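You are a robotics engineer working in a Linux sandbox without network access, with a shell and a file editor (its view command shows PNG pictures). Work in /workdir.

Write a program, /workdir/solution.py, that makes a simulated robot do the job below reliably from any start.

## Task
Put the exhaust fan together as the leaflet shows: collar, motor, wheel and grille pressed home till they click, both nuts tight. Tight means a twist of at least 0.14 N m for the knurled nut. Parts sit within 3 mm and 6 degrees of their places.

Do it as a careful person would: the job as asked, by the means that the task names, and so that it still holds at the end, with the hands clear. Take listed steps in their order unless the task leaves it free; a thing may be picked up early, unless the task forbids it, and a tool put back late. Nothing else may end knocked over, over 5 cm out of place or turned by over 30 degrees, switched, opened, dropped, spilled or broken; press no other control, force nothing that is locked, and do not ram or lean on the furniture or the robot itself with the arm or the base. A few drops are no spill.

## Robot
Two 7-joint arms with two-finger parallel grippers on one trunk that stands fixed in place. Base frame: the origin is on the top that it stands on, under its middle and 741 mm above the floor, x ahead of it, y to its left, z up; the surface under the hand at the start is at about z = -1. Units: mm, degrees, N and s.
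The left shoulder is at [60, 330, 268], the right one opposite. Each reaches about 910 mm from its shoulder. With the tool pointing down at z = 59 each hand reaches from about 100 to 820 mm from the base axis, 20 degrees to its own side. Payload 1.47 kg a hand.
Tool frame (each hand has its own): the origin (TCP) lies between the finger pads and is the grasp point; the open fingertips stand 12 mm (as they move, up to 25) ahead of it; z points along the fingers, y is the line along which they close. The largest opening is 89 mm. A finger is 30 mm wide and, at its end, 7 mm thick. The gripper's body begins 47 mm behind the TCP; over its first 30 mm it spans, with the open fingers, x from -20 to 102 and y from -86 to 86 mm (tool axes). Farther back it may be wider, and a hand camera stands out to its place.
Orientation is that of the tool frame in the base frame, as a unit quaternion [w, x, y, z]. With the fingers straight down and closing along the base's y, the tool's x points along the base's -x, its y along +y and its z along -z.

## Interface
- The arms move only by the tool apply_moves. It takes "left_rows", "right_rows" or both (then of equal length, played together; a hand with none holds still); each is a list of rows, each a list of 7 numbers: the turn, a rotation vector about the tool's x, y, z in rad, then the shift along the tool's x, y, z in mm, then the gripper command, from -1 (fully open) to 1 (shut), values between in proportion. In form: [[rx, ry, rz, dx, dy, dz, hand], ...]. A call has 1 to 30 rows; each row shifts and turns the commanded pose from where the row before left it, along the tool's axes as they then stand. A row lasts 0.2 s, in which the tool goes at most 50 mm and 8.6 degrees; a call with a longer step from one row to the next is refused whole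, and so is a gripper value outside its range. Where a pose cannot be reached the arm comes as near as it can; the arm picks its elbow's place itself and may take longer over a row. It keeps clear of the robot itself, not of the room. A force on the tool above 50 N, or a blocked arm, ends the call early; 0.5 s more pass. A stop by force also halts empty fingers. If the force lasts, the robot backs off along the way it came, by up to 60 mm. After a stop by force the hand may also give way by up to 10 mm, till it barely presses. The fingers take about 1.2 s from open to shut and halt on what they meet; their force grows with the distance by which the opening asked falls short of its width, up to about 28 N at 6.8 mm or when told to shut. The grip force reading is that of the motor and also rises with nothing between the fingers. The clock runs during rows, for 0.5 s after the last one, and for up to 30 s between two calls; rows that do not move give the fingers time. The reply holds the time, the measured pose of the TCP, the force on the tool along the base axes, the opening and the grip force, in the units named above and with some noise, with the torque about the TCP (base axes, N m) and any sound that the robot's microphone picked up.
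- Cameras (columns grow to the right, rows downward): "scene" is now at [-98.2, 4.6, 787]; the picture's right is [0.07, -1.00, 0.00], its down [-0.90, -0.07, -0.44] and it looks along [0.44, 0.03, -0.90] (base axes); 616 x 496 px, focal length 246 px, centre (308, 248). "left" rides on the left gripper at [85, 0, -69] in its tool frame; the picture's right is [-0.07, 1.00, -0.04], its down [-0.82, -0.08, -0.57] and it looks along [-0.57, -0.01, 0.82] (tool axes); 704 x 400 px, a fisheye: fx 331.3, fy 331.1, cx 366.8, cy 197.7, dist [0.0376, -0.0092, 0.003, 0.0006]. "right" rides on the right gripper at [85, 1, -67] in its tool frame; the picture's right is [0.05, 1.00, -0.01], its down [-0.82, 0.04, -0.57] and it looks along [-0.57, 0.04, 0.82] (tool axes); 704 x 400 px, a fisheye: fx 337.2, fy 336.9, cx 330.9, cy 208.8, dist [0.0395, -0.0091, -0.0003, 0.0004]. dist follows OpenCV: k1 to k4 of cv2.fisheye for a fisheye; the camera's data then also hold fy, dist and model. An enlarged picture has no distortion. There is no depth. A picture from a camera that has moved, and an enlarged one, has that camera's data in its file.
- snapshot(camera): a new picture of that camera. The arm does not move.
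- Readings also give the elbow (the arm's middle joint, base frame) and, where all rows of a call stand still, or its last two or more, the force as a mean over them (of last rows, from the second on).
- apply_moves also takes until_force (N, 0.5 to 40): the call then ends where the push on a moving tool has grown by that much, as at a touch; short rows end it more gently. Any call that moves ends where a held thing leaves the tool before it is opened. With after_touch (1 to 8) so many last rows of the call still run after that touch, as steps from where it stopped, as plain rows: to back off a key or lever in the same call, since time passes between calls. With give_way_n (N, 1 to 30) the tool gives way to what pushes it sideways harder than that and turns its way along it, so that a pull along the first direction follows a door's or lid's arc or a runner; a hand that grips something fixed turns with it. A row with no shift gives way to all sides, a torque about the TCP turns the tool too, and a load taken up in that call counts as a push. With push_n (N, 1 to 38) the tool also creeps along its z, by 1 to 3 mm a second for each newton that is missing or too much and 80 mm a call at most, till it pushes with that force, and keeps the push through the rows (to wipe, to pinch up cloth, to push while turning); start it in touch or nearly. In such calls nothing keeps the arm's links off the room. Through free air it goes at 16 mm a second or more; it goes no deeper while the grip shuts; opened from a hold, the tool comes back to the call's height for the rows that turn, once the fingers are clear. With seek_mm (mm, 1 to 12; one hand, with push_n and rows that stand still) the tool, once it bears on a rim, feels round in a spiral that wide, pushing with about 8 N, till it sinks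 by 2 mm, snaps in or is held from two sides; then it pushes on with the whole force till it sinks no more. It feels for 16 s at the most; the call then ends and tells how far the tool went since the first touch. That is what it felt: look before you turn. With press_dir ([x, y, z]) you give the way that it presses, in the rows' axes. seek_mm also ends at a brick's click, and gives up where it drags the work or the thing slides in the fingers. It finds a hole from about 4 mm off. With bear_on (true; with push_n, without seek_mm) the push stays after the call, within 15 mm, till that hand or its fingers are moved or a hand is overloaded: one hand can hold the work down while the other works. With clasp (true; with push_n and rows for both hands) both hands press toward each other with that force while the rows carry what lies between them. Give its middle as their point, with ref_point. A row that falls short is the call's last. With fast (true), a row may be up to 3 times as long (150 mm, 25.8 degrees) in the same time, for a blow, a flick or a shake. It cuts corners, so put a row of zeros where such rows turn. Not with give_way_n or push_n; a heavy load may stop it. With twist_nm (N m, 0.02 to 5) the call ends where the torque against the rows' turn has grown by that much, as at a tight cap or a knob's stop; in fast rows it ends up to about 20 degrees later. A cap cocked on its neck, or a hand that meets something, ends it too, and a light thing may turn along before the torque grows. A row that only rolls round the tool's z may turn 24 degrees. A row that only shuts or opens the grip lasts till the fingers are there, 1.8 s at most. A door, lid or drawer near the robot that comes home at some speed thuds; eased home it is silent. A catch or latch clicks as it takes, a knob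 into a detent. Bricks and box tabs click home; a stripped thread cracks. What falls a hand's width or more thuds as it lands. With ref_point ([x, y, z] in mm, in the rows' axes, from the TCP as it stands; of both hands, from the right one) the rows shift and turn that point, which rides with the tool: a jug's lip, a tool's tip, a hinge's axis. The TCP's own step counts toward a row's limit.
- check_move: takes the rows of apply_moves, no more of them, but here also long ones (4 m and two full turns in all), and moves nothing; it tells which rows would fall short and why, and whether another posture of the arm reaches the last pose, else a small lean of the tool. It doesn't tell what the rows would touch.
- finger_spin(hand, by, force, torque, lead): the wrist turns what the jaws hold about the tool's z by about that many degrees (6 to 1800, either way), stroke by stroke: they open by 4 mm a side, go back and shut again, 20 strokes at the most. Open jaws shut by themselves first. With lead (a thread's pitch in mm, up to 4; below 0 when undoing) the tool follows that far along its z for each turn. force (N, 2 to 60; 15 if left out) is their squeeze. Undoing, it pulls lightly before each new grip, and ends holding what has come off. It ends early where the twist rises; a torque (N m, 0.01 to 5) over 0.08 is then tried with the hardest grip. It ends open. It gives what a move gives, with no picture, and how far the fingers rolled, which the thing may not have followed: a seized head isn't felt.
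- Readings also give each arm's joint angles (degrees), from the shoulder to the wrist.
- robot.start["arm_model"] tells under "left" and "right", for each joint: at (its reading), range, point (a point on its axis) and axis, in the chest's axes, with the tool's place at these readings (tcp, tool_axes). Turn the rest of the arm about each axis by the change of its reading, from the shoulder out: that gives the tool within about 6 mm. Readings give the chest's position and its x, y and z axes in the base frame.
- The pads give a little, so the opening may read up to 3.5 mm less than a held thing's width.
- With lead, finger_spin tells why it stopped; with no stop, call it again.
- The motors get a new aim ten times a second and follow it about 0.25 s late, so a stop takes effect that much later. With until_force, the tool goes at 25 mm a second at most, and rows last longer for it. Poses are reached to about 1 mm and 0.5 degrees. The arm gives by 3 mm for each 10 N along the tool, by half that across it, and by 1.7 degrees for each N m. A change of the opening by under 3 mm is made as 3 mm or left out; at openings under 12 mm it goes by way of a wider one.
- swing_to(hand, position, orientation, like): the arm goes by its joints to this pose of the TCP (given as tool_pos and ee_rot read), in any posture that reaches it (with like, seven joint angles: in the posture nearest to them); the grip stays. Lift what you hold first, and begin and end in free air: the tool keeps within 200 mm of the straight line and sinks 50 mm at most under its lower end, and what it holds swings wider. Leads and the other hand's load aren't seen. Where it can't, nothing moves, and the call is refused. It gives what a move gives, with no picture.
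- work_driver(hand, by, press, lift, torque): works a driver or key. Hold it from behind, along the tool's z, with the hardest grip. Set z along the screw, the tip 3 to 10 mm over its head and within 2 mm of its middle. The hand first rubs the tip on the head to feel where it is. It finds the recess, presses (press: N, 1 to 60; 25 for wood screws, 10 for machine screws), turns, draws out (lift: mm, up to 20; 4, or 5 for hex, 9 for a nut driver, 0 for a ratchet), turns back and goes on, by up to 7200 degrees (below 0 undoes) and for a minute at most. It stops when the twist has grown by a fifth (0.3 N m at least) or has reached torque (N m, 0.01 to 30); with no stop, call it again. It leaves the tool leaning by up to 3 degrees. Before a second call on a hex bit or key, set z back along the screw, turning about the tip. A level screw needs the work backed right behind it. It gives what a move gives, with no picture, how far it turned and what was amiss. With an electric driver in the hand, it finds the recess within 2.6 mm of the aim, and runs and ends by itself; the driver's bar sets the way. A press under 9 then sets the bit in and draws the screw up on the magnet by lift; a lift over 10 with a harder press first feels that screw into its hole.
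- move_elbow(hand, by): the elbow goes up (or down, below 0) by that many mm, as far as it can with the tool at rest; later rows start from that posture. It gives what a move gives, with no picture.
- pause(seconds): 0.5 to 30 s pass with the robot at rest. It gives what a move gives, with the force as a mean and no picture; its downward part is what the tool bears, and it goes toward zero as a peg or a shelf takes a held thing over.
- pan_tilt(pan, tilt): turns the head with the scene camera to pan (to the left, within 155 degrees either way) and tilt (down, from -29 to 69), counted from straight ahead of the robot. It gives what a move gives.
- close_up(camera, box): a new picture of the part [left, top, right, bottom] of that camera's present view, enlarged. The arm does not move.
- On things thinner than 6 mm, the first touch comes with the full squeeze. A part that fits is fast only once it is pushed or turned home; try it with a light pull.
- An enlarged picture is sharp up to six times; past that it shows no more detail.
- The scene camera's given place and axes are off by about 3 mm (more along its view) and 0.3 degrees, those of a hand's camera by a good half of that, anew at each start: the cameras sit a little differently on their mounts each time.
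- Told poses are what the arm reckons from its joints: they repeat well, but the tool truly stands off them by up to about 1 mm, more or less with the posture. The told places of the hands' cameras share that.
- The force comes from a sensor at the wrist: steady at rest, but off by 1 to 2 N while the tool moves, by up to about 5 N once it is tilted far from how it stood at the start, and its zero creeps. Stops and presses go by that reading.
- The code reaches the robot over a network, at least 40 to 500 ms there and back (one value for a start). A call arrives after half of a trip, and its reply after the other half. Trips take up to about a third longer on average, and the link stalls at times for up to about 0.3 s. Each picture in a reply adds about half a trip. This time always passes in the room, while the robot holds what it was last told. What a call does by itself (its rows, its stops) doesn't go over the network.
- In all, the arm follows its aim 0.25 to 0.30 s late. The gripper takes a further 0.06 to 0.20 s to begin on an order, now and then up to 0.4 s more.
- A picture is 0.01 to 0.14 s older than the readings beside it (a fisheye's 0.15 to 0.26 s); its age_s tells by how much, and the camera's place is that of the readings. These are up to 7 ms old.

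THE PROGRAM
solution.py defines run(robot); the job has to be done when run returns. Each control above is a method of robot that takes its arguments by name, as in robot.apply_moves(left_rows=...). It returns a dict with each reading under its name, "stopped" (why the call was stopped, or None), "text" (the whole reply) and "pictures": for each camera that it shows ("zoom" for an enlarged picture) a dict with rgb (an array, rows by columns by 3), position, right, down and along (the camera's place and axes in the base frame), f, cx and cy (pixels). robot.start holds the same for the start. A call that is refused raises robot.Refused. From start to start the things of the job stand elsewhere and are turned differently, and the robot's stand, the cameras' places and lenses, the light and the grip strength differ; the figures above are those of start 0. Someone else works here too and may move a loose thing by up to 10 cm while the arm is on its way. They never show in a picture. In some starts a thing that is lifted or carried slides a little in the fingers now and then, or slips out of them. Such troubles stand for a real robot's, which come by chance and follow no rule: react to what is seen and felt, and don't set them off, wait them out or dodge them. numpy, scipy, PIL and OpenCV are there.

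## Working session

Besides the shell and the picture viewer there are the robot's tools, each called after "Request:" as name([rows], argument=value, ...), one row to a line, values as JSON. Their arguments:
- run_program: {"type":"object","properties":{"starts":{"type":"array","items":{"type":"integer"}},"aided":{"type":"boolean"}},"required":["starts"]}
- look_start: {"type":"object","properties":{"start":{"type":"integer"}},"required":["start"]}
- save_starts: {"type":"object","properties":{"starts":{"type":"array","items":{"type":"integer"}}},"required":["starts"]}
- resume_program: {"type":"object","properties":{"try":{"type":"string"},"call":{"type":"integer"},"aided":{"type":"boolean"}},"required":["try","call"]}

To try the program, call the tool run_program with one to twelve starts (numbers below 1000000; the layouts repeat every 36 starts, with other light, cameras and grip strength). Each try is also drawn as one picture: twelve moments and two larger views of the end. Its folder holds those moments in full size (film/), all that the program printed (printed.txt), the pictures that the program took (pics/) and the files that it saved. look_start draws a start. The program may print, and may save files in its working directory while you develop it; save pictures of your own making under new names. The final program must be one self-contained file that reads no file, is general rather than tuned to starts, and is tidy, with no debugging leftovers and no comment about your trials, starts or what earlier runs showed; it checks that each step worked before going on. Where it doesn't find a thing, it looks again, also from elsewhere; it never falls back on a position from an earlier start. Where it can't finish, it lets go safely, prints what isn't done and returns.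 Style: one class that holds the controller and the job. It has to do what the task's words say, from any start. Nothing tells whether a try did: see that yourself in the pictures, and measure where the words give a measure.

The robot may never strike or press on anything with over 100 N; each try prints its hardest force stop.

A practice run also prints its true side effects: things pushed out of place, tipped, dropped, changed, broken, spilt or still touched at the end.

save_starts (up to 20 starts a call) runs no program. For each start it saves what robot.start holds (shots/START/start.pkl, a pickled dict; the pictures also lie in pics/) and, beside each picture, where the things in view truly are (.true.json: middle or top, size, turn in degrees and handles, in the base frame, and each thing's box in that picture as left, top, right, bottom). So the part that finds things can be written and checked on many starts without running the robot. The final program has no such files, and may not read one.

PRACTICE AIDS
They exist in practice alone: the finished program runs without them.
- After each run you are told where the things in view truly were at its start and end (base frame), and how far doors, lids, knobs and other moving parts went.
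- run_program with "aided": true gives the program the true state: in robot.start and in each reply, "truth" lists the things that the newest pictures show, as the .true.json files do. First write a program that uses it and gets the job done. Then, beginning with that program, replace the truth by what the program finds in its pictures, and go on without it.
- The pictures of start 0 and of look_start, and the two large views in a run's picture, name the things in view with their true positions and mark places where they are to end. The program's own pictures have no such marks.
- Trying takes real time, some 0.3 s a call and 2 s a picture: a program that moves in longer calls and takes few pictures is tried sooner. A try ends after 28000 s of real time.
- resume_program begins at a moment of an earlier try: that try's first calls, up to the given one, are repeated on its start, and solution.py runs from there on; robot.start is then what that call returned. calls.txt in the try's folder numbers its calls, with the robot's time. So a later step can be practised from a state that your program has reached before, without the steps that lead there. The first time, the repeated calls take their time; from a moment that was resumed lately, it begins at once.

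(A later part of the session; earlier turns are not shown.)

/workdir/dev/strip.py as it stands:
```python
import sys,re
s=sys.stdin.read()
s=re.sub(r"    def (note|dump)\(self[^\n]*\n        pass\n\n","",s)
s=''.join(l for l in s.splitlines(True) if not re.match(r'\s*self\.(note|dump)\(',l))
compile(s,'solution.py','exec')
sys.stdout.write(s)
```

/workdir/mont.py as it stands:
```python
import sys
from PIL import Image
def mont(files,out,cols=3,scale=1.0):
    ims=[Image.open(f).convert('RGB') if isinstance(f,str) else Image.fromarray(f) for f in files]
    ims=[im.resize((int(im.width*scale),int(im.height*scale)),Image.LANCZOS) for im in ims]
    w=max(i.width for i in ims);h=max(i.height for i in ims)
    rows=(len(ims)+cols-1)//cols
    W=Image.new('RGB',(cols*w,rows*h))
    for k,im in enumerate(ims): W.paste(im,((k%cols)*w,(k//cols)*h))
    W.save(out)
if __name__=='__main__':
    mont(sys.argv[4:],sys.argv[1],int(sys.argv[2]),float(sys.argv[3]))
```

View /workdir/runs/059_start189/film.png

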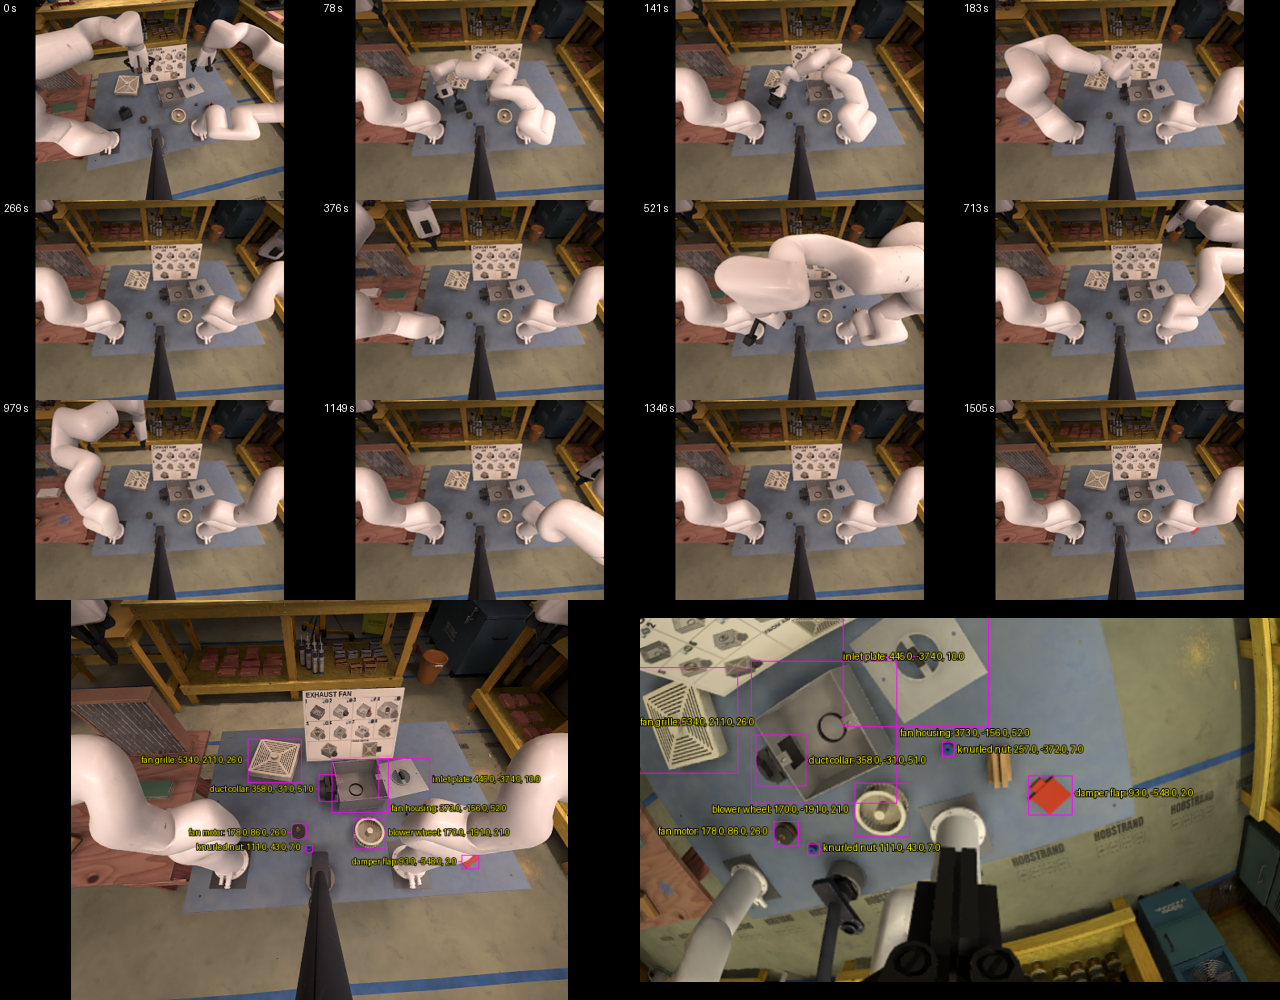

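```bash
cd /workdir && sed -n 105,175p runs/059_start189/calls.txt | cut -c1-140; ls runs/059_start189/pics | grep png | sed -n 20,60p | tr '\n' ' '
```

```text
105 232.2 s apply_moves
106 234.3 s swing_to
107 235.6 s swing_to
108 237.7 s swing_to
109 238.0 s close_up
110 238.2 s close_up
111 238.5 s close_up
112 238.7 s close_up
113 239.0 s close_up
114 239.2 s close_up
115 245.1 s pause
116 245.3 s close_up
117 250.7 s pause
118 250.8 s close_up
119 265.8 s swing_to
120 266.9 s pause
121 267.1 s close_up
122 268.6 s swing_to
123 269.8 s pause
124 269.9 s close_up
125 274.6 s swing_to
126 275.9 s pause
127 276.0 s close_up
128 278.3 s swing_to
129 279.5 s pause
130 279.6 s close_up
131 287.0 s swing_to
132 289.6 s swing_to
133 290.8 s pause
134 291.0 s close_up
135 294.1 s swing_to
136 295.2 s pause
137 295.4 s close_up
138 297.4 s swing_to
139 300.6 s swing_to
140 303.4 s swing_to
141 304.6 s pause
142 304.8 s close_up
143 306.2 s swing_to
144 307.4 s pause
145 307.6 s close_up
146 315.9 s swing_to
147 317.1 s pause
148 317.2 s close_up
149 319.5 s swing_to
150 320.7 s pause
151 320.8 s close_up
152 325.1 s swing_to
153 326.2 s pause
154 326.4 s close_up
155 328.5 s swing_to
156 329.7 s pause
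157 329.8 s close_up
158 333.6 s swing_to
159 334.8 s pause
160 334.9 s close_up
161 336.6 s swing_to
162 337.8 s pause
163 338.0 s close_up
164 341.6 s swing_to
165 342.8 s pause
166 342.9 s close_up
167 345.2 s swing_to
168 346.3 s pause
169 346.5 s close_up
170 349.2 s swing_to
171 350.4 s pause
172 350.6 s close_up
173 352.2 s swing_to
174 353.3 s pause
175 353.5 s close_up
038_zoom.png 039_zoom.png 040_zoom.png 041_zoom.png 043_zoom.png 048_zoom.png 058_zoom.png 069_zoom.png 078_zoom.png 080_zoom.png 083_zoom.png 090_zoom.png 092_zoom.png 097_zoom.png 105_zoom.png 107_zoom.png 110_zoom.png 112_zoom.png 113_zoom.png 114_zoom.png 115_zoom.png 116_zoom.png 120_zoom.png 128_zoom.png 129_zoom.png 130_zoom.png 131_zoom.png 132_zoom.png 133_zoom.png 136_zoom.png 138_zoom.png 142_zoom.png 145_zoom.png 148_zoom.png 151_zoom.png 156_zoom.png 159_zoom.png 165_zoom.png 168_zoom.png 171_zoom.png 175_zoom.png 
```

```bash
cd /workdir && python3 mont.py v/m.jpg 4 0.45 runs/059_start189/pics/{138,142,145,148,151,156,159,165}_zoom.png && python3 -c "
from PIL import Image; print(Image.open('v/m.jpg').size)"
```

```text
(1264, 632)
```

View /workdir/v/m.jpg

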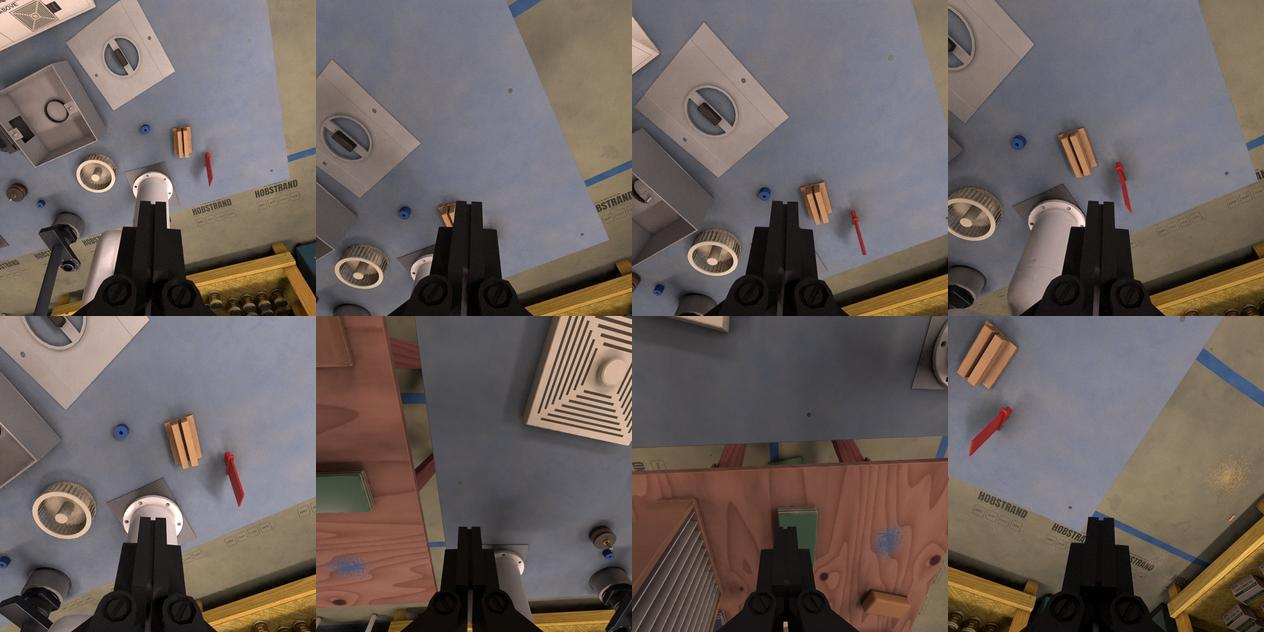

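```bash
cd /workdir && cat build.sh && ./build.sh && python3 dev/lint.py; wc solution.py; grep -n "note(\|dump(\|pickle\|open(\|truth\|imwrite" solution.py | head; grep -n "^class \|^def run\|^ATTEMPTS\|^import\|^from" solution.py; cp solution.py v/solution_final2.py
```

```text
#!/bin/bash
# build.sh            -> final;  build.sh tail.py [state.pkl] -> dev
cd /workdir
if [ -z "$1" ]; then cat src/[a-f]_*.py | python3 dev/strip.py > solution.py; exit; fi
cat src/[a-e]_*.py dev/dev.py > solution.py
if [ -n "$2" ]; then echo "SAVED = '$(base64 -w0 $2)'" >> solution.py; fi
cat $1 >> solution.py
python3 -m py_compile solution.py
unused def __init__
2072 lines; >120: 40 >130: 2 max 133
  2072  12857 109101 solution.py
5:import contextlib
6:import functools
7:import itertools
8:from types import SimpleNamespace
10:import cv2
11:import numpy as np
12:from scipy.spatial.transform import Rotation
1039:ATTEMPTS = 10
1072:class FanAssembly:
2071:def run(robot):
```

Request:
run_program(starts=[192,193,194,195,196,197,198,199,200,201,202,203])

```text
start 192: the program ran to its end; ended at 906 s after 417 calls; force stops 0; side effects: none; picture: runs/060_start192/film.png
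truly, at the start (base frame, mm): fan housing middle [498.0, -30.0, 47.0], turned -86.0 degrees; damper flap middle [144.0, 113.0, 45.0], turned 138.0 degrees; inlet plate middle [242.0, -110.0, 5.0], turned 8.0 degrees; duct collar middle [859.0, 16.0, 27.0], turned -123.0 degrees; fan motor middle [718.0, 50.0, 21.0], turned -158.0 degrees; blower wheel middle [305.0, 100.0, 16.0], turned 146.0 degrees; knurled nut middle [255.0, 203.0, 2.0], turned -36.0 degrees; knurled nut middle [432.0, 233.0, 2.0], turned 177.0 degrees; fan grille middle [848.0, -219.0, 21.0], turned -180.0 degrees; leaflet middle [469.0, -365.0, 126.0], turned 174.0 degrees; slotted block middle [143.0, 114.0, 11.0], turned 138.0 degrees
truly, at the end (base frame, mm): fan housing middle [498.0, -30.0, 47.0], turned -87.0 degrees; damper flap middle [505.0, -143.0, 53.0], turned 93.0 degrees; inlet plate middle [498.0, -27.0, 100.0], turned 93.0 degrees; duct collar middle [505.0, -155.0, 46.0], turned -86.0 degrees; fan motor middle [498.0, -26.0, 25.0], turned 146.0 degrees; blower wheel middle [498.0, -26.0, 55.0], turned 149.0 degrees; knurled nut middle [493.0, 53.0, 99.0], turned -58.0 degrees; knurled nut middle [502.0, -105.0, 99.0], turned 125.0 degrees; fan grille middle [498.0, -26.0, 111.0], turned -177.0 degrees
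Trying again, as the grille was not between the fingers.
Trying again, as the grille slipped out of the fingers.
The fan is assembled.

start 193: the program ran to its end; ended at 929 s after 404 calls; force stops 0; side effects: none; picture: runs/060_start193/film.png
truly, at the start (base frame, mm): fan housing middle [326.0, -26.0, 52.0], turned 94.0 degrees; damper flap middle [165.0, -431.0, 50.0], turned -97.0 degrees; inlet plate middle [456.0, -315.0, 10.0], turned -176.0 degrees; duct collar middle [250.0, -314.0, 32.0], turned 8.0 degrees; fan motor middle [141.0, 155.0, 26.0], turned 132.0 degrees; blower wheel middle [218.0, 324.0, 21.0], turned 7.0 degrees; knurled nut middle [179.0, 17.0, 7.0], turned -40.0 degrees; knurled nut middle [137.0, -4.0, 7.0], turned 111.0 degrees; fan grille middle [458.0, 352.0, 26.0], turned -31.0 degrees; leaflet middle [678.0, -43.0, 131.0], turned -87.0 degrees
truly, at the end (base frame, mm): fan housing middle [326.0, -26.0, 52.0], turned 94.0 degrees; damper flap middle [319.0, 87.0, 58.0], turned -86.0 degrees; inlet plate middle [327.0, -30.0, 105.0], turned -86.0 degrees; duct collar middle [318.0, 99.0, 52.0], turned 94.0 degrees; fan motor middle [327.0, -31.0, 31.0], turned -179.0 degrees; blower wheel middle [327.0, -31.0, 60.0], turned 10.0 degrees; knurled nut middle [332.0, -109.0, 104.0], turned -93.0 degrees; knurled nut middle [321.0, 48.0, 104.0], turned -173.0 degrees; fan grille middle [327.0, -31.0, 116.0], turned 4.0 degrees
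Trying again, as the collar is no longer where it was.
The fan is assembled.

start 194: the program ran to its end; ended at 1719 s after 932 calls; force stops 0; side effects: none; picture: runs/060_start194/film.png
truly, at the start (base frame, mm): fan housing middle [-306.0, 85.0, 51.0], turned -14.0 degrees; damper flap middle [-116.0, 548.0, 50.0], turned 104.0 degrees; inlet plate middle [-360.0, 549.0, 9.0], turned 18.0 degrees; duct collar middle [-8.0, 458.0, 32.0], turned 164.0 degrees; fan motor middle [17.0, 228.0, 26.0], turned 56.0 degrees; blower wheel middle [-114.0, -154.0, 21.0], turned 169.0 degrees; knurled nut middle [-158.0, 184.0, 6.0], turned 125.0 degrees; knurled nut middle [-108.0, 297.0, 6.0], turned -117.0 degrees; fan grille middle [-427.0, -161.0, 26.0], turned 12.0 degrees
truly, at the end (base frame, mm): fan housing middle [-305.0, 86.0, 51.0], turned -13.0 degrees; damper flap middle [-195.0, 59.0, 57.0], turned -14.0 degrees; inlet plate middle [-308.0, 87.0, 104.0], turned 166.0 degrees; duct collar middle [-183.0, 57.0, 51.0], turned -14.0 degrees; blower wheel middle [-309.0, 87.0, 59.0], turned -72.0 degrees; knurled nut middle [-164.0, -70.0, 6.0], turned -46.0 degrees; knurled nut middle [-108.0, 297.0, 6.0], turned -117.0 degrees; fan grille middle [-259.0, -313.0, 26.0], turned -26.0 degrees
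Trying again, as the collar was not between the fingers.
Trying again, as the flap cannot be fitted as it is held.
Trying again, as the flap cannot be fitted as it is held.
Trying again, as the flap slipped out of the fingers.
Trying again, as the fingers did not get to the flap.
Trying again, as the flap slipped out of the fingers.
Trying again, as the flap slipped out of the fingers.
Trying again, as the motor slipped out of the fingers.
Trying again, as the fingers did not get to the nut 1.
Trying again, as the right arm was stopped on its way.
Trying again, as the nut 1 is no longer where it was.
Trying again, as the nut 1 lies another way round.
Trying again, as the nut 1 slipped out of the fingers.
Trying again, as the nut 1 lies another way round.
Trying again, as the nut 1 slipped out of the fingers.
Trying again, as the nut 1 lies another way round.
Trying again, as the nut 1 slipped out of the fingers.
Trying again, as the right arm was stopped on its way.
Stopped, as the nut 1 could not be fitted. Not done: nut 1, nut 2, grille.

start 195: the program ran to its end; ended at 977 s after 400 calls; force stops 0; side effects: none; picture: runs/060_start195/film.png
truly, at the start (base frame, mm): fan housing middle [307.0, 135.0, 49.0], turned 79.0 degrees; damper flap middle [268.0, -308.0, 47.0], turned -46.0 degrees; inlet plate middle [457.0, -225.0, 7.0], turned -78.0 degrees; duct collar middle [102.0, -179.0, 29.0], turned 146.0 degrees; fan motor middle [509.0, 199.0, 23.0], turned 109.0 degrees; blower wheel middle [198.0, 487.0, 18.0], turned -158.0 degrees; knurled nut middle [206.0, 357.0, 4.0], turned 85.0 degrees; knurled nut middle [376.0, -60.0, 4.0], turned -158.0 degrees; fan grille middle [401.0, 525.0, 23.0], turned 23.0 degrees;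 leaflet middle [658.0, 117.0, 128.0], turned -87.0 degrees
truly, at the end (base frame, mm): fan housing middle [306.0, 137.0, 49.0], turned 79.0 degrees; damper flap middle [327.0, 249.0, 55.0], turned -102.0 degrees; inlet plate middle [305.0, 133.0, 102.0], turned -101.0 degrees; duct collar middle [330.0, 260.0, 49.0], turned 78.0 degrees; fan motor middle [305.0, 133.0, 28.0], turned 142.0 degrees; blower wheel middle [305.0, 133.0, 57.0], turned 131.0 degrees; knurled nut middle [289.0, 56.0, 101.0], turned -34.0 degrees; fan grille middle [305.0, 133.0, 113.0], turned -11.0 degrees
The fan is assembled.

start 196: the program ran to its end; ended at 936 s after 407 calls; force stops 0; side effects: none; picture: runs/060_start196/film.png
truly, at the start (base frame, mm): fan housing middle [667.0, 53.0, 46.0], turned -96.0 degrees; damper flap middle [177.0, 158.0, 45.0], turned 126.0 degrees; inlet plate middle [178.0, -74.0, 4.0], turned -82.0 degrees; duct collar middle [316.0, 172.0, 27.0], turned 119.0 degrees; fan motor middle [686.0, -134.0, 21.0], turned 174.0 degrees; blower wheel middle [865.0, 276.0, 16.0], turned 158.0 degrees; knurled nut middle [366.0, 34.0, 1.0], turned -75.0 degrees; knurled nut middle [500.0, 86.0, 1.0], turned -55.0 degrees; fan grille middle [911.0, -136.0, 21.0], turned 175.0 degrees; leaflet middle [535.0, -331.0, 126.0], turned 178.0 degrees; slotted block middle [176.0, 159.0, 11.0], turned 126.0 degrees
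truly, at the end (base frame, mm): fan housing middle [666.0, 54.0, 46.0], turned -96.0 degrees; damper flap middle [653.0, -59.0, 52.0], turned -95.0 degrees; inlet plate middle [667.0, 58.0, 99.0], turned -96.0 degrees; duct collar middle [653.0, -71.0, 46.0], turned -96.0 degrees; fan motor middle [666.0, 58.0, 25.0], turned -93.0 degrees; blower wheel middle [666.0, 58.0, 54.0], turned 152.0 degrees; knurled nut middle [675.0, 137.0, 98.0], turned -48.0 degrees; knurled nut middle [658.0, -20.0, 98.0], turned 171.0 degrees; fan grille middle [666.0, 58.0, 110.0], turned 173.0 degrees
The fan is assembled.

start 197: the program ran to its end; ended at 1083 s after 388 calls; force stops 0; side effects: none; picture: runs/060_start197/film.png
truly, at the start (base frame, mm): fan housing middle [398.0, 94.0, 49.0], turned 48.0 degrees; damper flap middle [187.0, -264.0, 48.0], turned -124.0 degrees; inlet plate middle [414.0, -234.0, 7.0], turned 117.0 degrees; duct collar middle [192.0, -139.0, 30.0], turned 85.0 degrees; fan motor middle [133.0, 165.0, 24.0], turned 60.0 degrees; blower wheel middle [276.0, 355.0, 19.0], turned 17.0 degrees; knurled nut middle [27.0, -86.0, 4.0], turned -179.0 degrees; knurled nut middle [116.0, -9.0, 4.0], turned -27.0 degrees; fan grille middle [454.0, 341.0, 24.0], turned -10.0 degrees; leaflet middle [659.0, 80.0, 129.0], turned -97.0 degrees; slotted block middle [186.0, -265.0, 14.0], turned -124.0 degrees
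truly, at the end (base frame, mm): fan housing middle [397.0, 92.0, 49.0], turned 48.0 degrees; damper flap middle [473.0, 177.0, 55.0], turned -132.0 degrees; inlet plate middle [394.0, 89.0, 102.0], turned 48.0 degrees; duct collar middle [481.0, 185.0, 49.0], turned 48.0 degrees; fan motor middle [394.0, 89.0, 28.0], turned 48.0 degrees; blower wheel middle [394.0, 89.0, 57.0], turned -25.0 degrees; knurled nut middle [341.0, 30.0, 101.0], turned -73.0 degrees; fan grille middle [394.0, 89.0, 113.0], turned -42.0 degrees
The fan is assembled.

start 198: the program ran to its end; ended at 1136 s after 443 calls; force stops 0; side effects: none; picture: runs/060_start198/film.png
truly, at the start (base frame, mm): fan housing middle [320.0, 0.0, 50.0], turned 96.0 degrees; damper flap middle [220.0, -391.0, 49.0], turned -135.0 degrees; inlet plate middle [515.0, -345.0, 8.0], turned 159.0 degrees; duct collar middle [188.0, -259.0, 31.0], turned 24.0 degrees; fan motor middle [134.0, 208.0, 25.0], turned -155.0 degrees; blower wheel middle [242.0, 213.0, 20.0], turned 177.0 degrees; knurled nut middle [469.0, -93.0, 5.0], turned 94.0 degrees; knurled nut middle [168.0, -68.0, 5.0], turned 26.0 degrees; fan grille middle [447.0, 250.0, 25.0], turned -97.0 degrees; leaflet middle [657.0, -27.0, 129.0], turned -93.0 degrees; slotted block middle [220.0, -392.0, 15.0], turned -135.0 degrees
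truly, at the end (base frame, mm): fan housing middle [321.0, 2.0, 50.0], turned 95.0 degrees; damper flap middle [311.0, 115.0, 56.0], turned 95.0 degrees; inlet plate middle [322.0, -2.0, 103.0], turned -86.0 degrees; duct collar middle [311.0, 127.0, 50.0], turned 95.0 degrees; fan motor middle [321.0, -2.0, 29.0], turned -88.0 degrees; blower wheel middle [321.0, -2.0, 58.0], turned 133.0 degrees; knurled nut middle [315.0, 76.0, 102.0], turned 33.0 degrees; knurled nut middle [328.0, -81.0, 102.0], turned 108.0 degrees; fan grille middle [321.0, -2.0, 114.0], turned -86.0 degrees
Trying again, as the grille was not between the fingers.
Trying again, as the flap slipped out of the fingers.
The fan is assembled.

start 199: the program ran to its end; ended at 878 s after 403 calls; force stops 0; side effects: none; picture: runs/060_start199/film.png
truly, at the start (base frame, mm): fan housing middle [319.0, 228.0, 51.0], turned -94.0 degrees; damper flap middle [178.0, -185.0, 49.0], turned -92.0 degrees; inlet plate middle [427.0, -32.0, 9.0], turned 176.0 degrees; duct collar middle [198.0, 451.0, 31.0], turned 19.0 degrees; fan motor middle [63.0, 144.0, 25.0], turned 144.0 degrees; blower wheel middle [178.0, -28.0, 20.0], turned 22.0 degrees; knurled nut middle [180.0, 231.0, 6.0], turned 64.0 degrees; knurled nut middle [281.0, -149.0, 6.0], turned -7.0 degrees; fan grille middle [408.0, 505.0, 25.0], turned -94.0 degrees; leaflet middle [652.0, 245.0, 130.0], turned -87.0 degrees
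truly, at the end (base frame, mm): fan housing middle [318.0, 230.0, 51.0], turned -93.0 degrees; damper flap middle [310.0, 117.0, 57.0], turned 87.0 degrees; inlet plate middle [317.0, 235.0, 104.0], turned -93.0 degrees; duct collar middle [310.0, 105.0, 51.0], turned -93.0 degrees; fan motor middle [318.0, 234.0, 30.0], turned 82.0 degrees; blower wheel middle [318.0, 234.0, 59.0], turned 4.0 degrees; knurled nut middle [313.0, 155.0, 103.0], turned 74.0 degrees; knurled nut middle [323.0, 313.0, 103.0], turned -6.0 degrees; fan grille middle [318.0, 234.0, 115.0], turned -93.0 degrees
The fan is assembled.

start 200: the program ran to its end; ended at 991 s after 459 calls; force stops 0; side effects: none; picture: runs/060_start200/film.png
truly, at the start (base frame, mm): fan housing middle [275.0, -65.0, 46.0], turned -82.0 degrees; damper flap middle [296.0, -486.0, 44.0], turned -48.0 degrees; inlet plate middle [516.0, -458.0, 4.0], turned -113.0 degrees; duct collar middle [239.0, -312.0, 26.0], turned 87.0 degrees; fan motor middle [467.0, 88.0, 20.0], turned -31.0 degrees; blower wheel middle [162.0, 184.0, 15.0], turned 25.0 degrees; knurled nut middle [260.0, -400.0, 1.0], turned -156.0 degrees; knurled nut middle [22.0, -230.0, 1.0], turned 64.0 degrees; fan grille middle [449.0, 274.0, 20.0], turned 176.0 degrees; leaflet middle [683.0, -74.0, 125.0], turned -89.0 degrees; slotted block middle [297.0, -487.0, 10.0], turned -48.0 degrees
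truly, at the end (base frame, mm): fan housing middle [275.0, -65.0, 46.0], turned -82.0 degrees; damper flap middle [290.0, -176.0, 52.0], turned 98.0 degrees; inlet plate middle [273.0, -60.0, 99.0], turned -82.0 degrees; duct collar middle [293.0, -189.0, 45.0], turned -81.0 degrees; fan motor middle [274.0, -61.0, 24.0], turned -82.0 degrees; blower wheel middle [274.0, -61.0, 54.0], turned 74.0 degrees; knurled nut middle [285.0, -139.0, 98.0], turned -94.0 degrees; fan grille middle [274.0, -61.0, 110.0], turned -172.0 degrees
Trying again, as the collar slipped out of the fingers.
Trying again, as the motor slipped out of the fingers.
Trying again, as the fingers did not get to the wheel.
Trying again, as the plate slipped out of the fingers.
Trying again, as the plate slipped out of the fingers.
The fan is assembled.

start 201: the program ran to its end; ended at 1727 s after 535 calls; force stops 0; side effects: none; picture: runs/060_start201/film.png
truly, at the start (base frame, mm): fan housing middle [239.0, -138.0, 51.0], turned -166.0 degrees; damper flap middle [199.0, -523.0, 50.0], turned -105.0 degrees; inlet plate middle [442.0, -395.0, 9.0], turned -83.0 degrees; duct collar middle [413.0, -103.0, 32.0], turned -147.0 degrees; fan motor middle [118.0, -25.0, 26.0], turned 25.0 degrees; blower wheel middle [114.0, 153.0, 21.0], turned 147.0 degrees; knurled nut middle [92.0, -173.0, 6.0], turned 23.0 degrees; knurled nut middle [208.0, -405.0, 6.0], turned 151.0 degrees; fan grille middle [355.0, 139.0, 26.0], turned -81.0 degrees; leaflet middle [624.0, -94.0, 130.0], turned -83.0 degrees; slotted block middle [199.0, -524.0, 16.0], turned -105.0 degrees
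truly, at the end (base frame, mm): fan housing middle [293.0, -123.0, 51.0], turned -166.0 degrees; damper flap middle [183.0, -150.0, 57.0], turned 14.0 degrees; inlet plate middle [297.0, -123.0, 104.0], turned 14.0 degrees; duct collar middle [171.0, -153.0, 51.0], turned -166.0 degrees; fan motor middle [297.0, -122.0, 30.0], turned -157.0 degrees; blower wheel middle [297.0, -122.0, 59.0], turned -48.0 degrees; knurled nut middle [373.0, -104.0, 103.0], turned -155.0 degrees; fan grille middle [297.0, -122.0, 115.0], turned -166.0 degrees
Trying again, as the collar lay where no hand could get at it.
Trying again, as the collar lay where no hand could get at it.
Trying again, as the collar lay where no hand could get at it.
Trying again, as the collar lay where no hand could get at it.
Trying again, as the collar lay where no hand could get at it.
Trying again, as the nut 1 was not between the fingers.
The fan is assembled.

start 202: the program ran to its end; ended at 0 s after 0 calls; force stops 0; side effects: none; picture: runs/060_start202/film.png
truly, at the start (base frame, mm): fan housing middle [273.0, -133.0, 794.0], turned 16.0 degrees; damper flap middle [386.0, -363.0, 792.0], turned -49.0 degrees; duct collar middle [358.0, 79.0, 774.0], turned 124.0 degrees; fan motor middle [209.0, 219.0, 768.0], turned -20.0 degrees; blower wheel middle [304.0, 329.0, 763.0], turned 109.0 degrees; knurled nut middle [366.0, 176.0, 749.0], turned 17.0 degrees; knurled nut middle [213.0, -341.0, 749.0], turned -145.0 degrees; fan grille middle [537.0, 320.0, 768.0], turned 75.0 degrees
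truly, at the end (base frame, mm): fan housing middle [273.0, -133.0, 794.0], turned 16.0 degrees; damper flap middle [386.0, -363.0, 792.0], turned -49.0 degrees; duct collar middle [358.0, 79.0, 774.0], turned 124.0 degrees; fan motor middle [209.0, 219.0, 768.0], turned -20.0 degrees; blower wheel middle [304.0, 329.0, 763.0], turned 109.0 degrees; knurled nut middle [366.0, 176.0, 749.0], turned 17.0 degrees; knurled nut middle [213.0, -341.0, 749.0], turned -145.0 degrees; fan grille middle [537.0, 320.0, 768.0], turned 75.0 degrees
Stopped, as something lies between the head and the arms. Not done: collar, flap, motor, wheel, plate, nut 1, nut 2, grille.

start 203: the program ran to its end; ended at 942 s after 396 calls; force stops 0; side effects: none; picture: runs/060_start203/film.png
truly, at the start (base frame, mm): fan housing middle [389.0, -84.0, 49.0], turned 32.0 degrees; damper flap middle [230.0, -403.0, 47.0], turned -117.0 degrees; inlet plate middle [483.0, -323.0, 7.0], turned 13.0 degrees; duct collar middle [438.0, -571.0, 29.0], turned -77.0 degrees; fan motor middle [216.0, 187.0, 23.0], turned 25.0 degrees; blower wheel middle [92.0, 125.0, 18.0], turned 166.0 degrees; knurled nut middle [125.0, -187.0, 4.0], turned -156.0 degrees; knurled nut middle [295.0, -297.0, 4.0], turned -28.0 degrees; fan grille middle [383.0, 209.0, 23.0], turned -75.0 degrees; slotted block middle [230.0, -404.0, 13.0], turned -117.0 degrees; leaflet middle [668.0, -66.0, 128.0], turned -85.0 degrees
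truly, at the end (base frame, mm): fan housing middle [389.0, -82.0, 49.0], turned 31.0 degrees; damper flap middle [486.0, -24.0, 54.0], turned 31.0 degrees; inlet plate middle [385.0, -84.0, 102.0], turned -149.0 degrees; duct collar middle [496.0, -18.0, 48.0], turned 31.0 degrees; fan motor middle [385.0, -84.0, 27.0], turned -19.0 degrees; blower wheel middle [385.0, -84.0, 56.0], turned -178.0 degrees; knurled nut middle [453.0, -44.0, 101.0], turned 141.0 degrees; knurled nut middle [317.0, -125.0, 101.0], turned 4.0 degrees; fan grille middle [385.0, -84.0, 113.0], turned -149.0 degrees
The fan is assembled.
```

View /workdir/runs/060_start194/film.png

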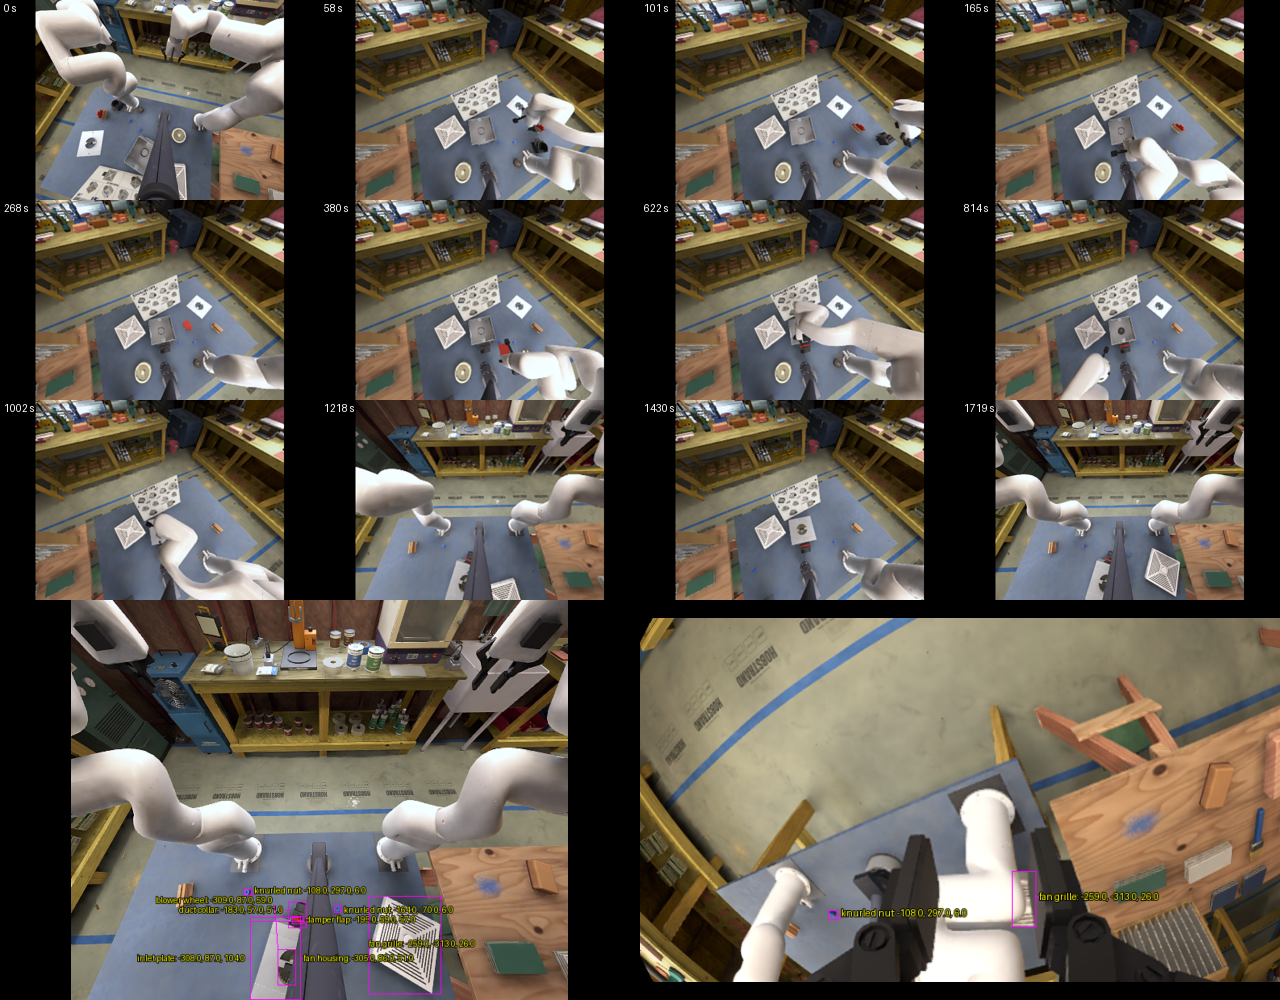

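```bash
cd /workdir && cat dev/x3.py; cat dev/dev.py | head -120; grep -n "    def " src/e_job.py | sed 's/    def //' | tr '\n' ' ' | cut -c1-5000
```

```text
ATTEMPTS = 6
def run(robot):
    j=Dev(robot)
    try:
        if SAVED:
            for name in SEATS:
                if name not in j.fitted: j.install(name)
        else: j.run()
    except Exception: j.log(traceback.format_exc()); print('EXC')
    import resource; j.log('END cpu', round(time.process_time()), 'MB', resource.getrusage(0).ru_maxrss >> 10)


# ================================================================ DEV HARNESS
import pickle, base64, time, traceback
from PIL import Image
np.set_printoptions(precision=2, suppress=True, linewidth=220)
SAVED = None
class Dev(FanAssembly):
    n = 0; k = 0
    def __init__(self, robot):
        self.logf = open('log.txt', 'w')
        if SAVED:
            self.__dict__.update(pickle.loads(base64.b64decode(SAVED))); self.robot = robot
            for l in self.lenses.values(): l['rgb'] = np.zeros(l['rgb'], np.uint8)
            [vars(a).setdefault('turned',0.) for a in self.arms.values()]
            self.call('pause', seconds=0.5)
        else:
            super().__init__(robot)
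    def log(self, *a):
        print(*a, file=self.logf, flush=True)
    def dump(self, tag):
        d = {k: v for k, v in self.__dict__.items() if k not in ('robot', 'logf')}
        d['lenses'] = {k: {**l, 'rgb': l['rgb'].shape} for k, l in self.lenses.items()}
        d['state'] = {k: v for k, v in self.state.items() if k != 'pictures'}; d['heard'] = ''
        if d['load']: d['load'] = SimpleNamespace(**{**vars(d['load']), 'back': None})
        pickle.dump(d, open(f'state_{self.n:03d}_{tag.replace(" ", "")}.pkl', 'wb')); self.log('== state', self.n, tag)
    def call(self, control, **a):
        try:
            r = super().call(control, **a)
        except RuntimeError as e:
            self.log('   RAISED in', control, e, self.state['clock'], self.tool(getattr(self,'h','left'))[:3,3], self.state['stopped']); self.n += 'refused' not in str(e); raise
        self.n += 1
        if 'left_tool_pos' in r and control != 'pan_tilt':
            h = a.get('hand') or ('left' if 'left_rows' in a else 'right' if 'right_rows' in a else getattr(self, 'h', 'left')); self.h = h
            extra = [l for l in r['text'].split('\n') if not l.startswith(('left_', 'right_', 'chest', 'head', 'clock')) and 'joints allow' not in l]
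            opts = {k: v for k, v in a.items() if k not in ('hand', 'position', 'orientation', 'like', 'left_rows', 'right_rows')}
            q = f"q{np.round(r[h + '_joint angles']).astype(int).tolist()} dq{np.abs(np.subtract(r[h + '_joint angles'], a['like'])).max():.0f}" if control == 'swing_to' else f"F{r.get(h + '_mean force', r[h + '_contact_force'])} T{r[h + '_ft_torque']}"
            if control != 'pause' or extra:
                self.log(f"{self.n} {r['clock']} {control[:5]} {h[0]} {r[h + '_tool_pos']} {q} w{r[h + '_gripper_width']}/{r[h + '_finger_force']}".replace(', ', ','), opts or '', ' '.join(extra).split('; the commanded')[0].replace('the force on the tool changed by as much as was asked','TOUCH'))
        return r
    def note(self, kind, *a):
        if kind in ('search', 'measure', 'load'):
            name, f = a[:2]
            if f is None: return self.log('  ', kind, name, None)
            d = to_step(inverse(self.poses[name]) @ f.pose) if name in self.poses else ''
            tag = ''
            if len(a) > 2:
                v = a[2]; self.k += 1; tag = f'o{self.k:03d}_{name.replace(" ", "")}.jpg'; im = v.rgb.copy()
                part = self.shape(name)
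                pts = seen_edges(part, f.pose, v, self.things(name) if kind == 'measure' else [])[0]
                for u, w in np.round(project(v, apply(f.pose, pts))).astype(int): im[w, u] = (0, 255, 0)
                Image.fromarray(im).save(tag, quality=92, subsampling=0)
            self.log('  ', kind, name, f'{f.score:.2f}/{f.seen:.2f}', f.pose[:3, 3], 'd', d, tag)
        else:
            self.log('  ', kind, *a)
            if kind == 'TROUBLE': self.log('   cpu', round(time.process_time()))
44:__init__(self, robot): 68:note(self, *what): 71:dump(self, tag): 76:tool(self, hand): 81:angles(self, hand): 84:width(self, hand): 87:call(self, control, **arguments): 103:forget(self, name): 107:lose(self, name, how): 111:play(self, hand, steps, **options): 121:move(self, hand, *poses, stride=20.0, **options): 132:push_down(self, hand, force): 136:grip(self, hand, opening): 141:swing(self, hand, angles, pose=None, splits=2): 160:limbs(self, hand, posture, berth=0): 163:stands(self): 166:shape(self, name): 169:things(self, *left_out): 172:obstacles(self, *left_out): 178:mat_frame(self): 183:inside_mat(self, points): 188:beyond_mat(self): 194:gauge(self, hand, idle, opening, left_out=None, load=None): 204:    gaps(postures): 214:rate(self, hand, tools, opening, back, left_out=None): 232:ways_out(self, hand, posture, detours): 243:safe_ground(self, postures): 250:route(self, hand, goal): 262:    free(a, b): 269:    joined(heads, tails): 274:    sidestep(): 285:park(self, *hands): 291:travel(self, hand, pose, then, opening=None): 311:view(self, camera, picture): 321:zoom(self, camera, low, high): 327:pixels(self, camera, points): 331:look(self, camera, *names, margin=20): 340:wide_view(self, hand): 345:scene_views(self, pan): 359:visit(self, point, distance=130): 366:outlooks(self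): 378:gap(self, name, pose): 389:guesses(self, name, views): 405:search(self, name, outlooks): 420:leftover(self, view): 423:tumbled_guesses(self, name, views, spot, reach): 437:match_closely(self, name, views, spot): 455:search_closely(self, name, spots): 469:mat_spots(self, spacing): 474:rounds(self, view, start): 481:find(self, name, views, outlooks, needed): 497:right_way_round(self, name, pose, views): 505:confirm(self, name, views): 514:survey(self, *needed): 527:measure(self, name, view, *guesses, enough=0.7): 537:measure_housing(self, hand): 548:visit_housing(self): 554:measure_load(self): 565:sees_arms(self): 572:get_ready(self): 590:comes_free(self, name, pose, lifted, *riders): 596:ways_to_take(self, name, pose): 600:    works(hold, back): 618:best_place(self, way, poses, lift): 626:open_places(self, name): 631:best_seat(self, way): 641:direct_ways(self, ways, known): 648:free_spots(self, name, hand): 661:relay_way(self, name, ways, known): 687:plan(self, name): 700:would_help(self, thing, pose, choose): 710:approach(self, hand, name, *poses): 716:pick(self, way): 736:let_go(self, opening): 741:put_down(self, poses): 756:set_aside(self): 765:pusher(self, wall): 774:shove_housing(self, wall, distance): 785:nudge(self, name): 802:make_room(self, name, choose): 828:fetch(self, name): 844:insert(self, name): 852:    over(height, x=0.0, y=0.0): 855:    left(): 888:inspect(self, name, hand=None): 900:seating(self, name, pose=None): 911:best_hand(self, tools, opening, left_out=None): 922:hand_for(self, name, tools, opening, left_out=None): 924:    choose(): 932:press(self, name): 939:    over(height): 959:tighten(self, name): 981:fasten(self, name): 998:back_off(self): 1003:withdraw(self): 1020:install(self, name): 1046:run(self): 
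```

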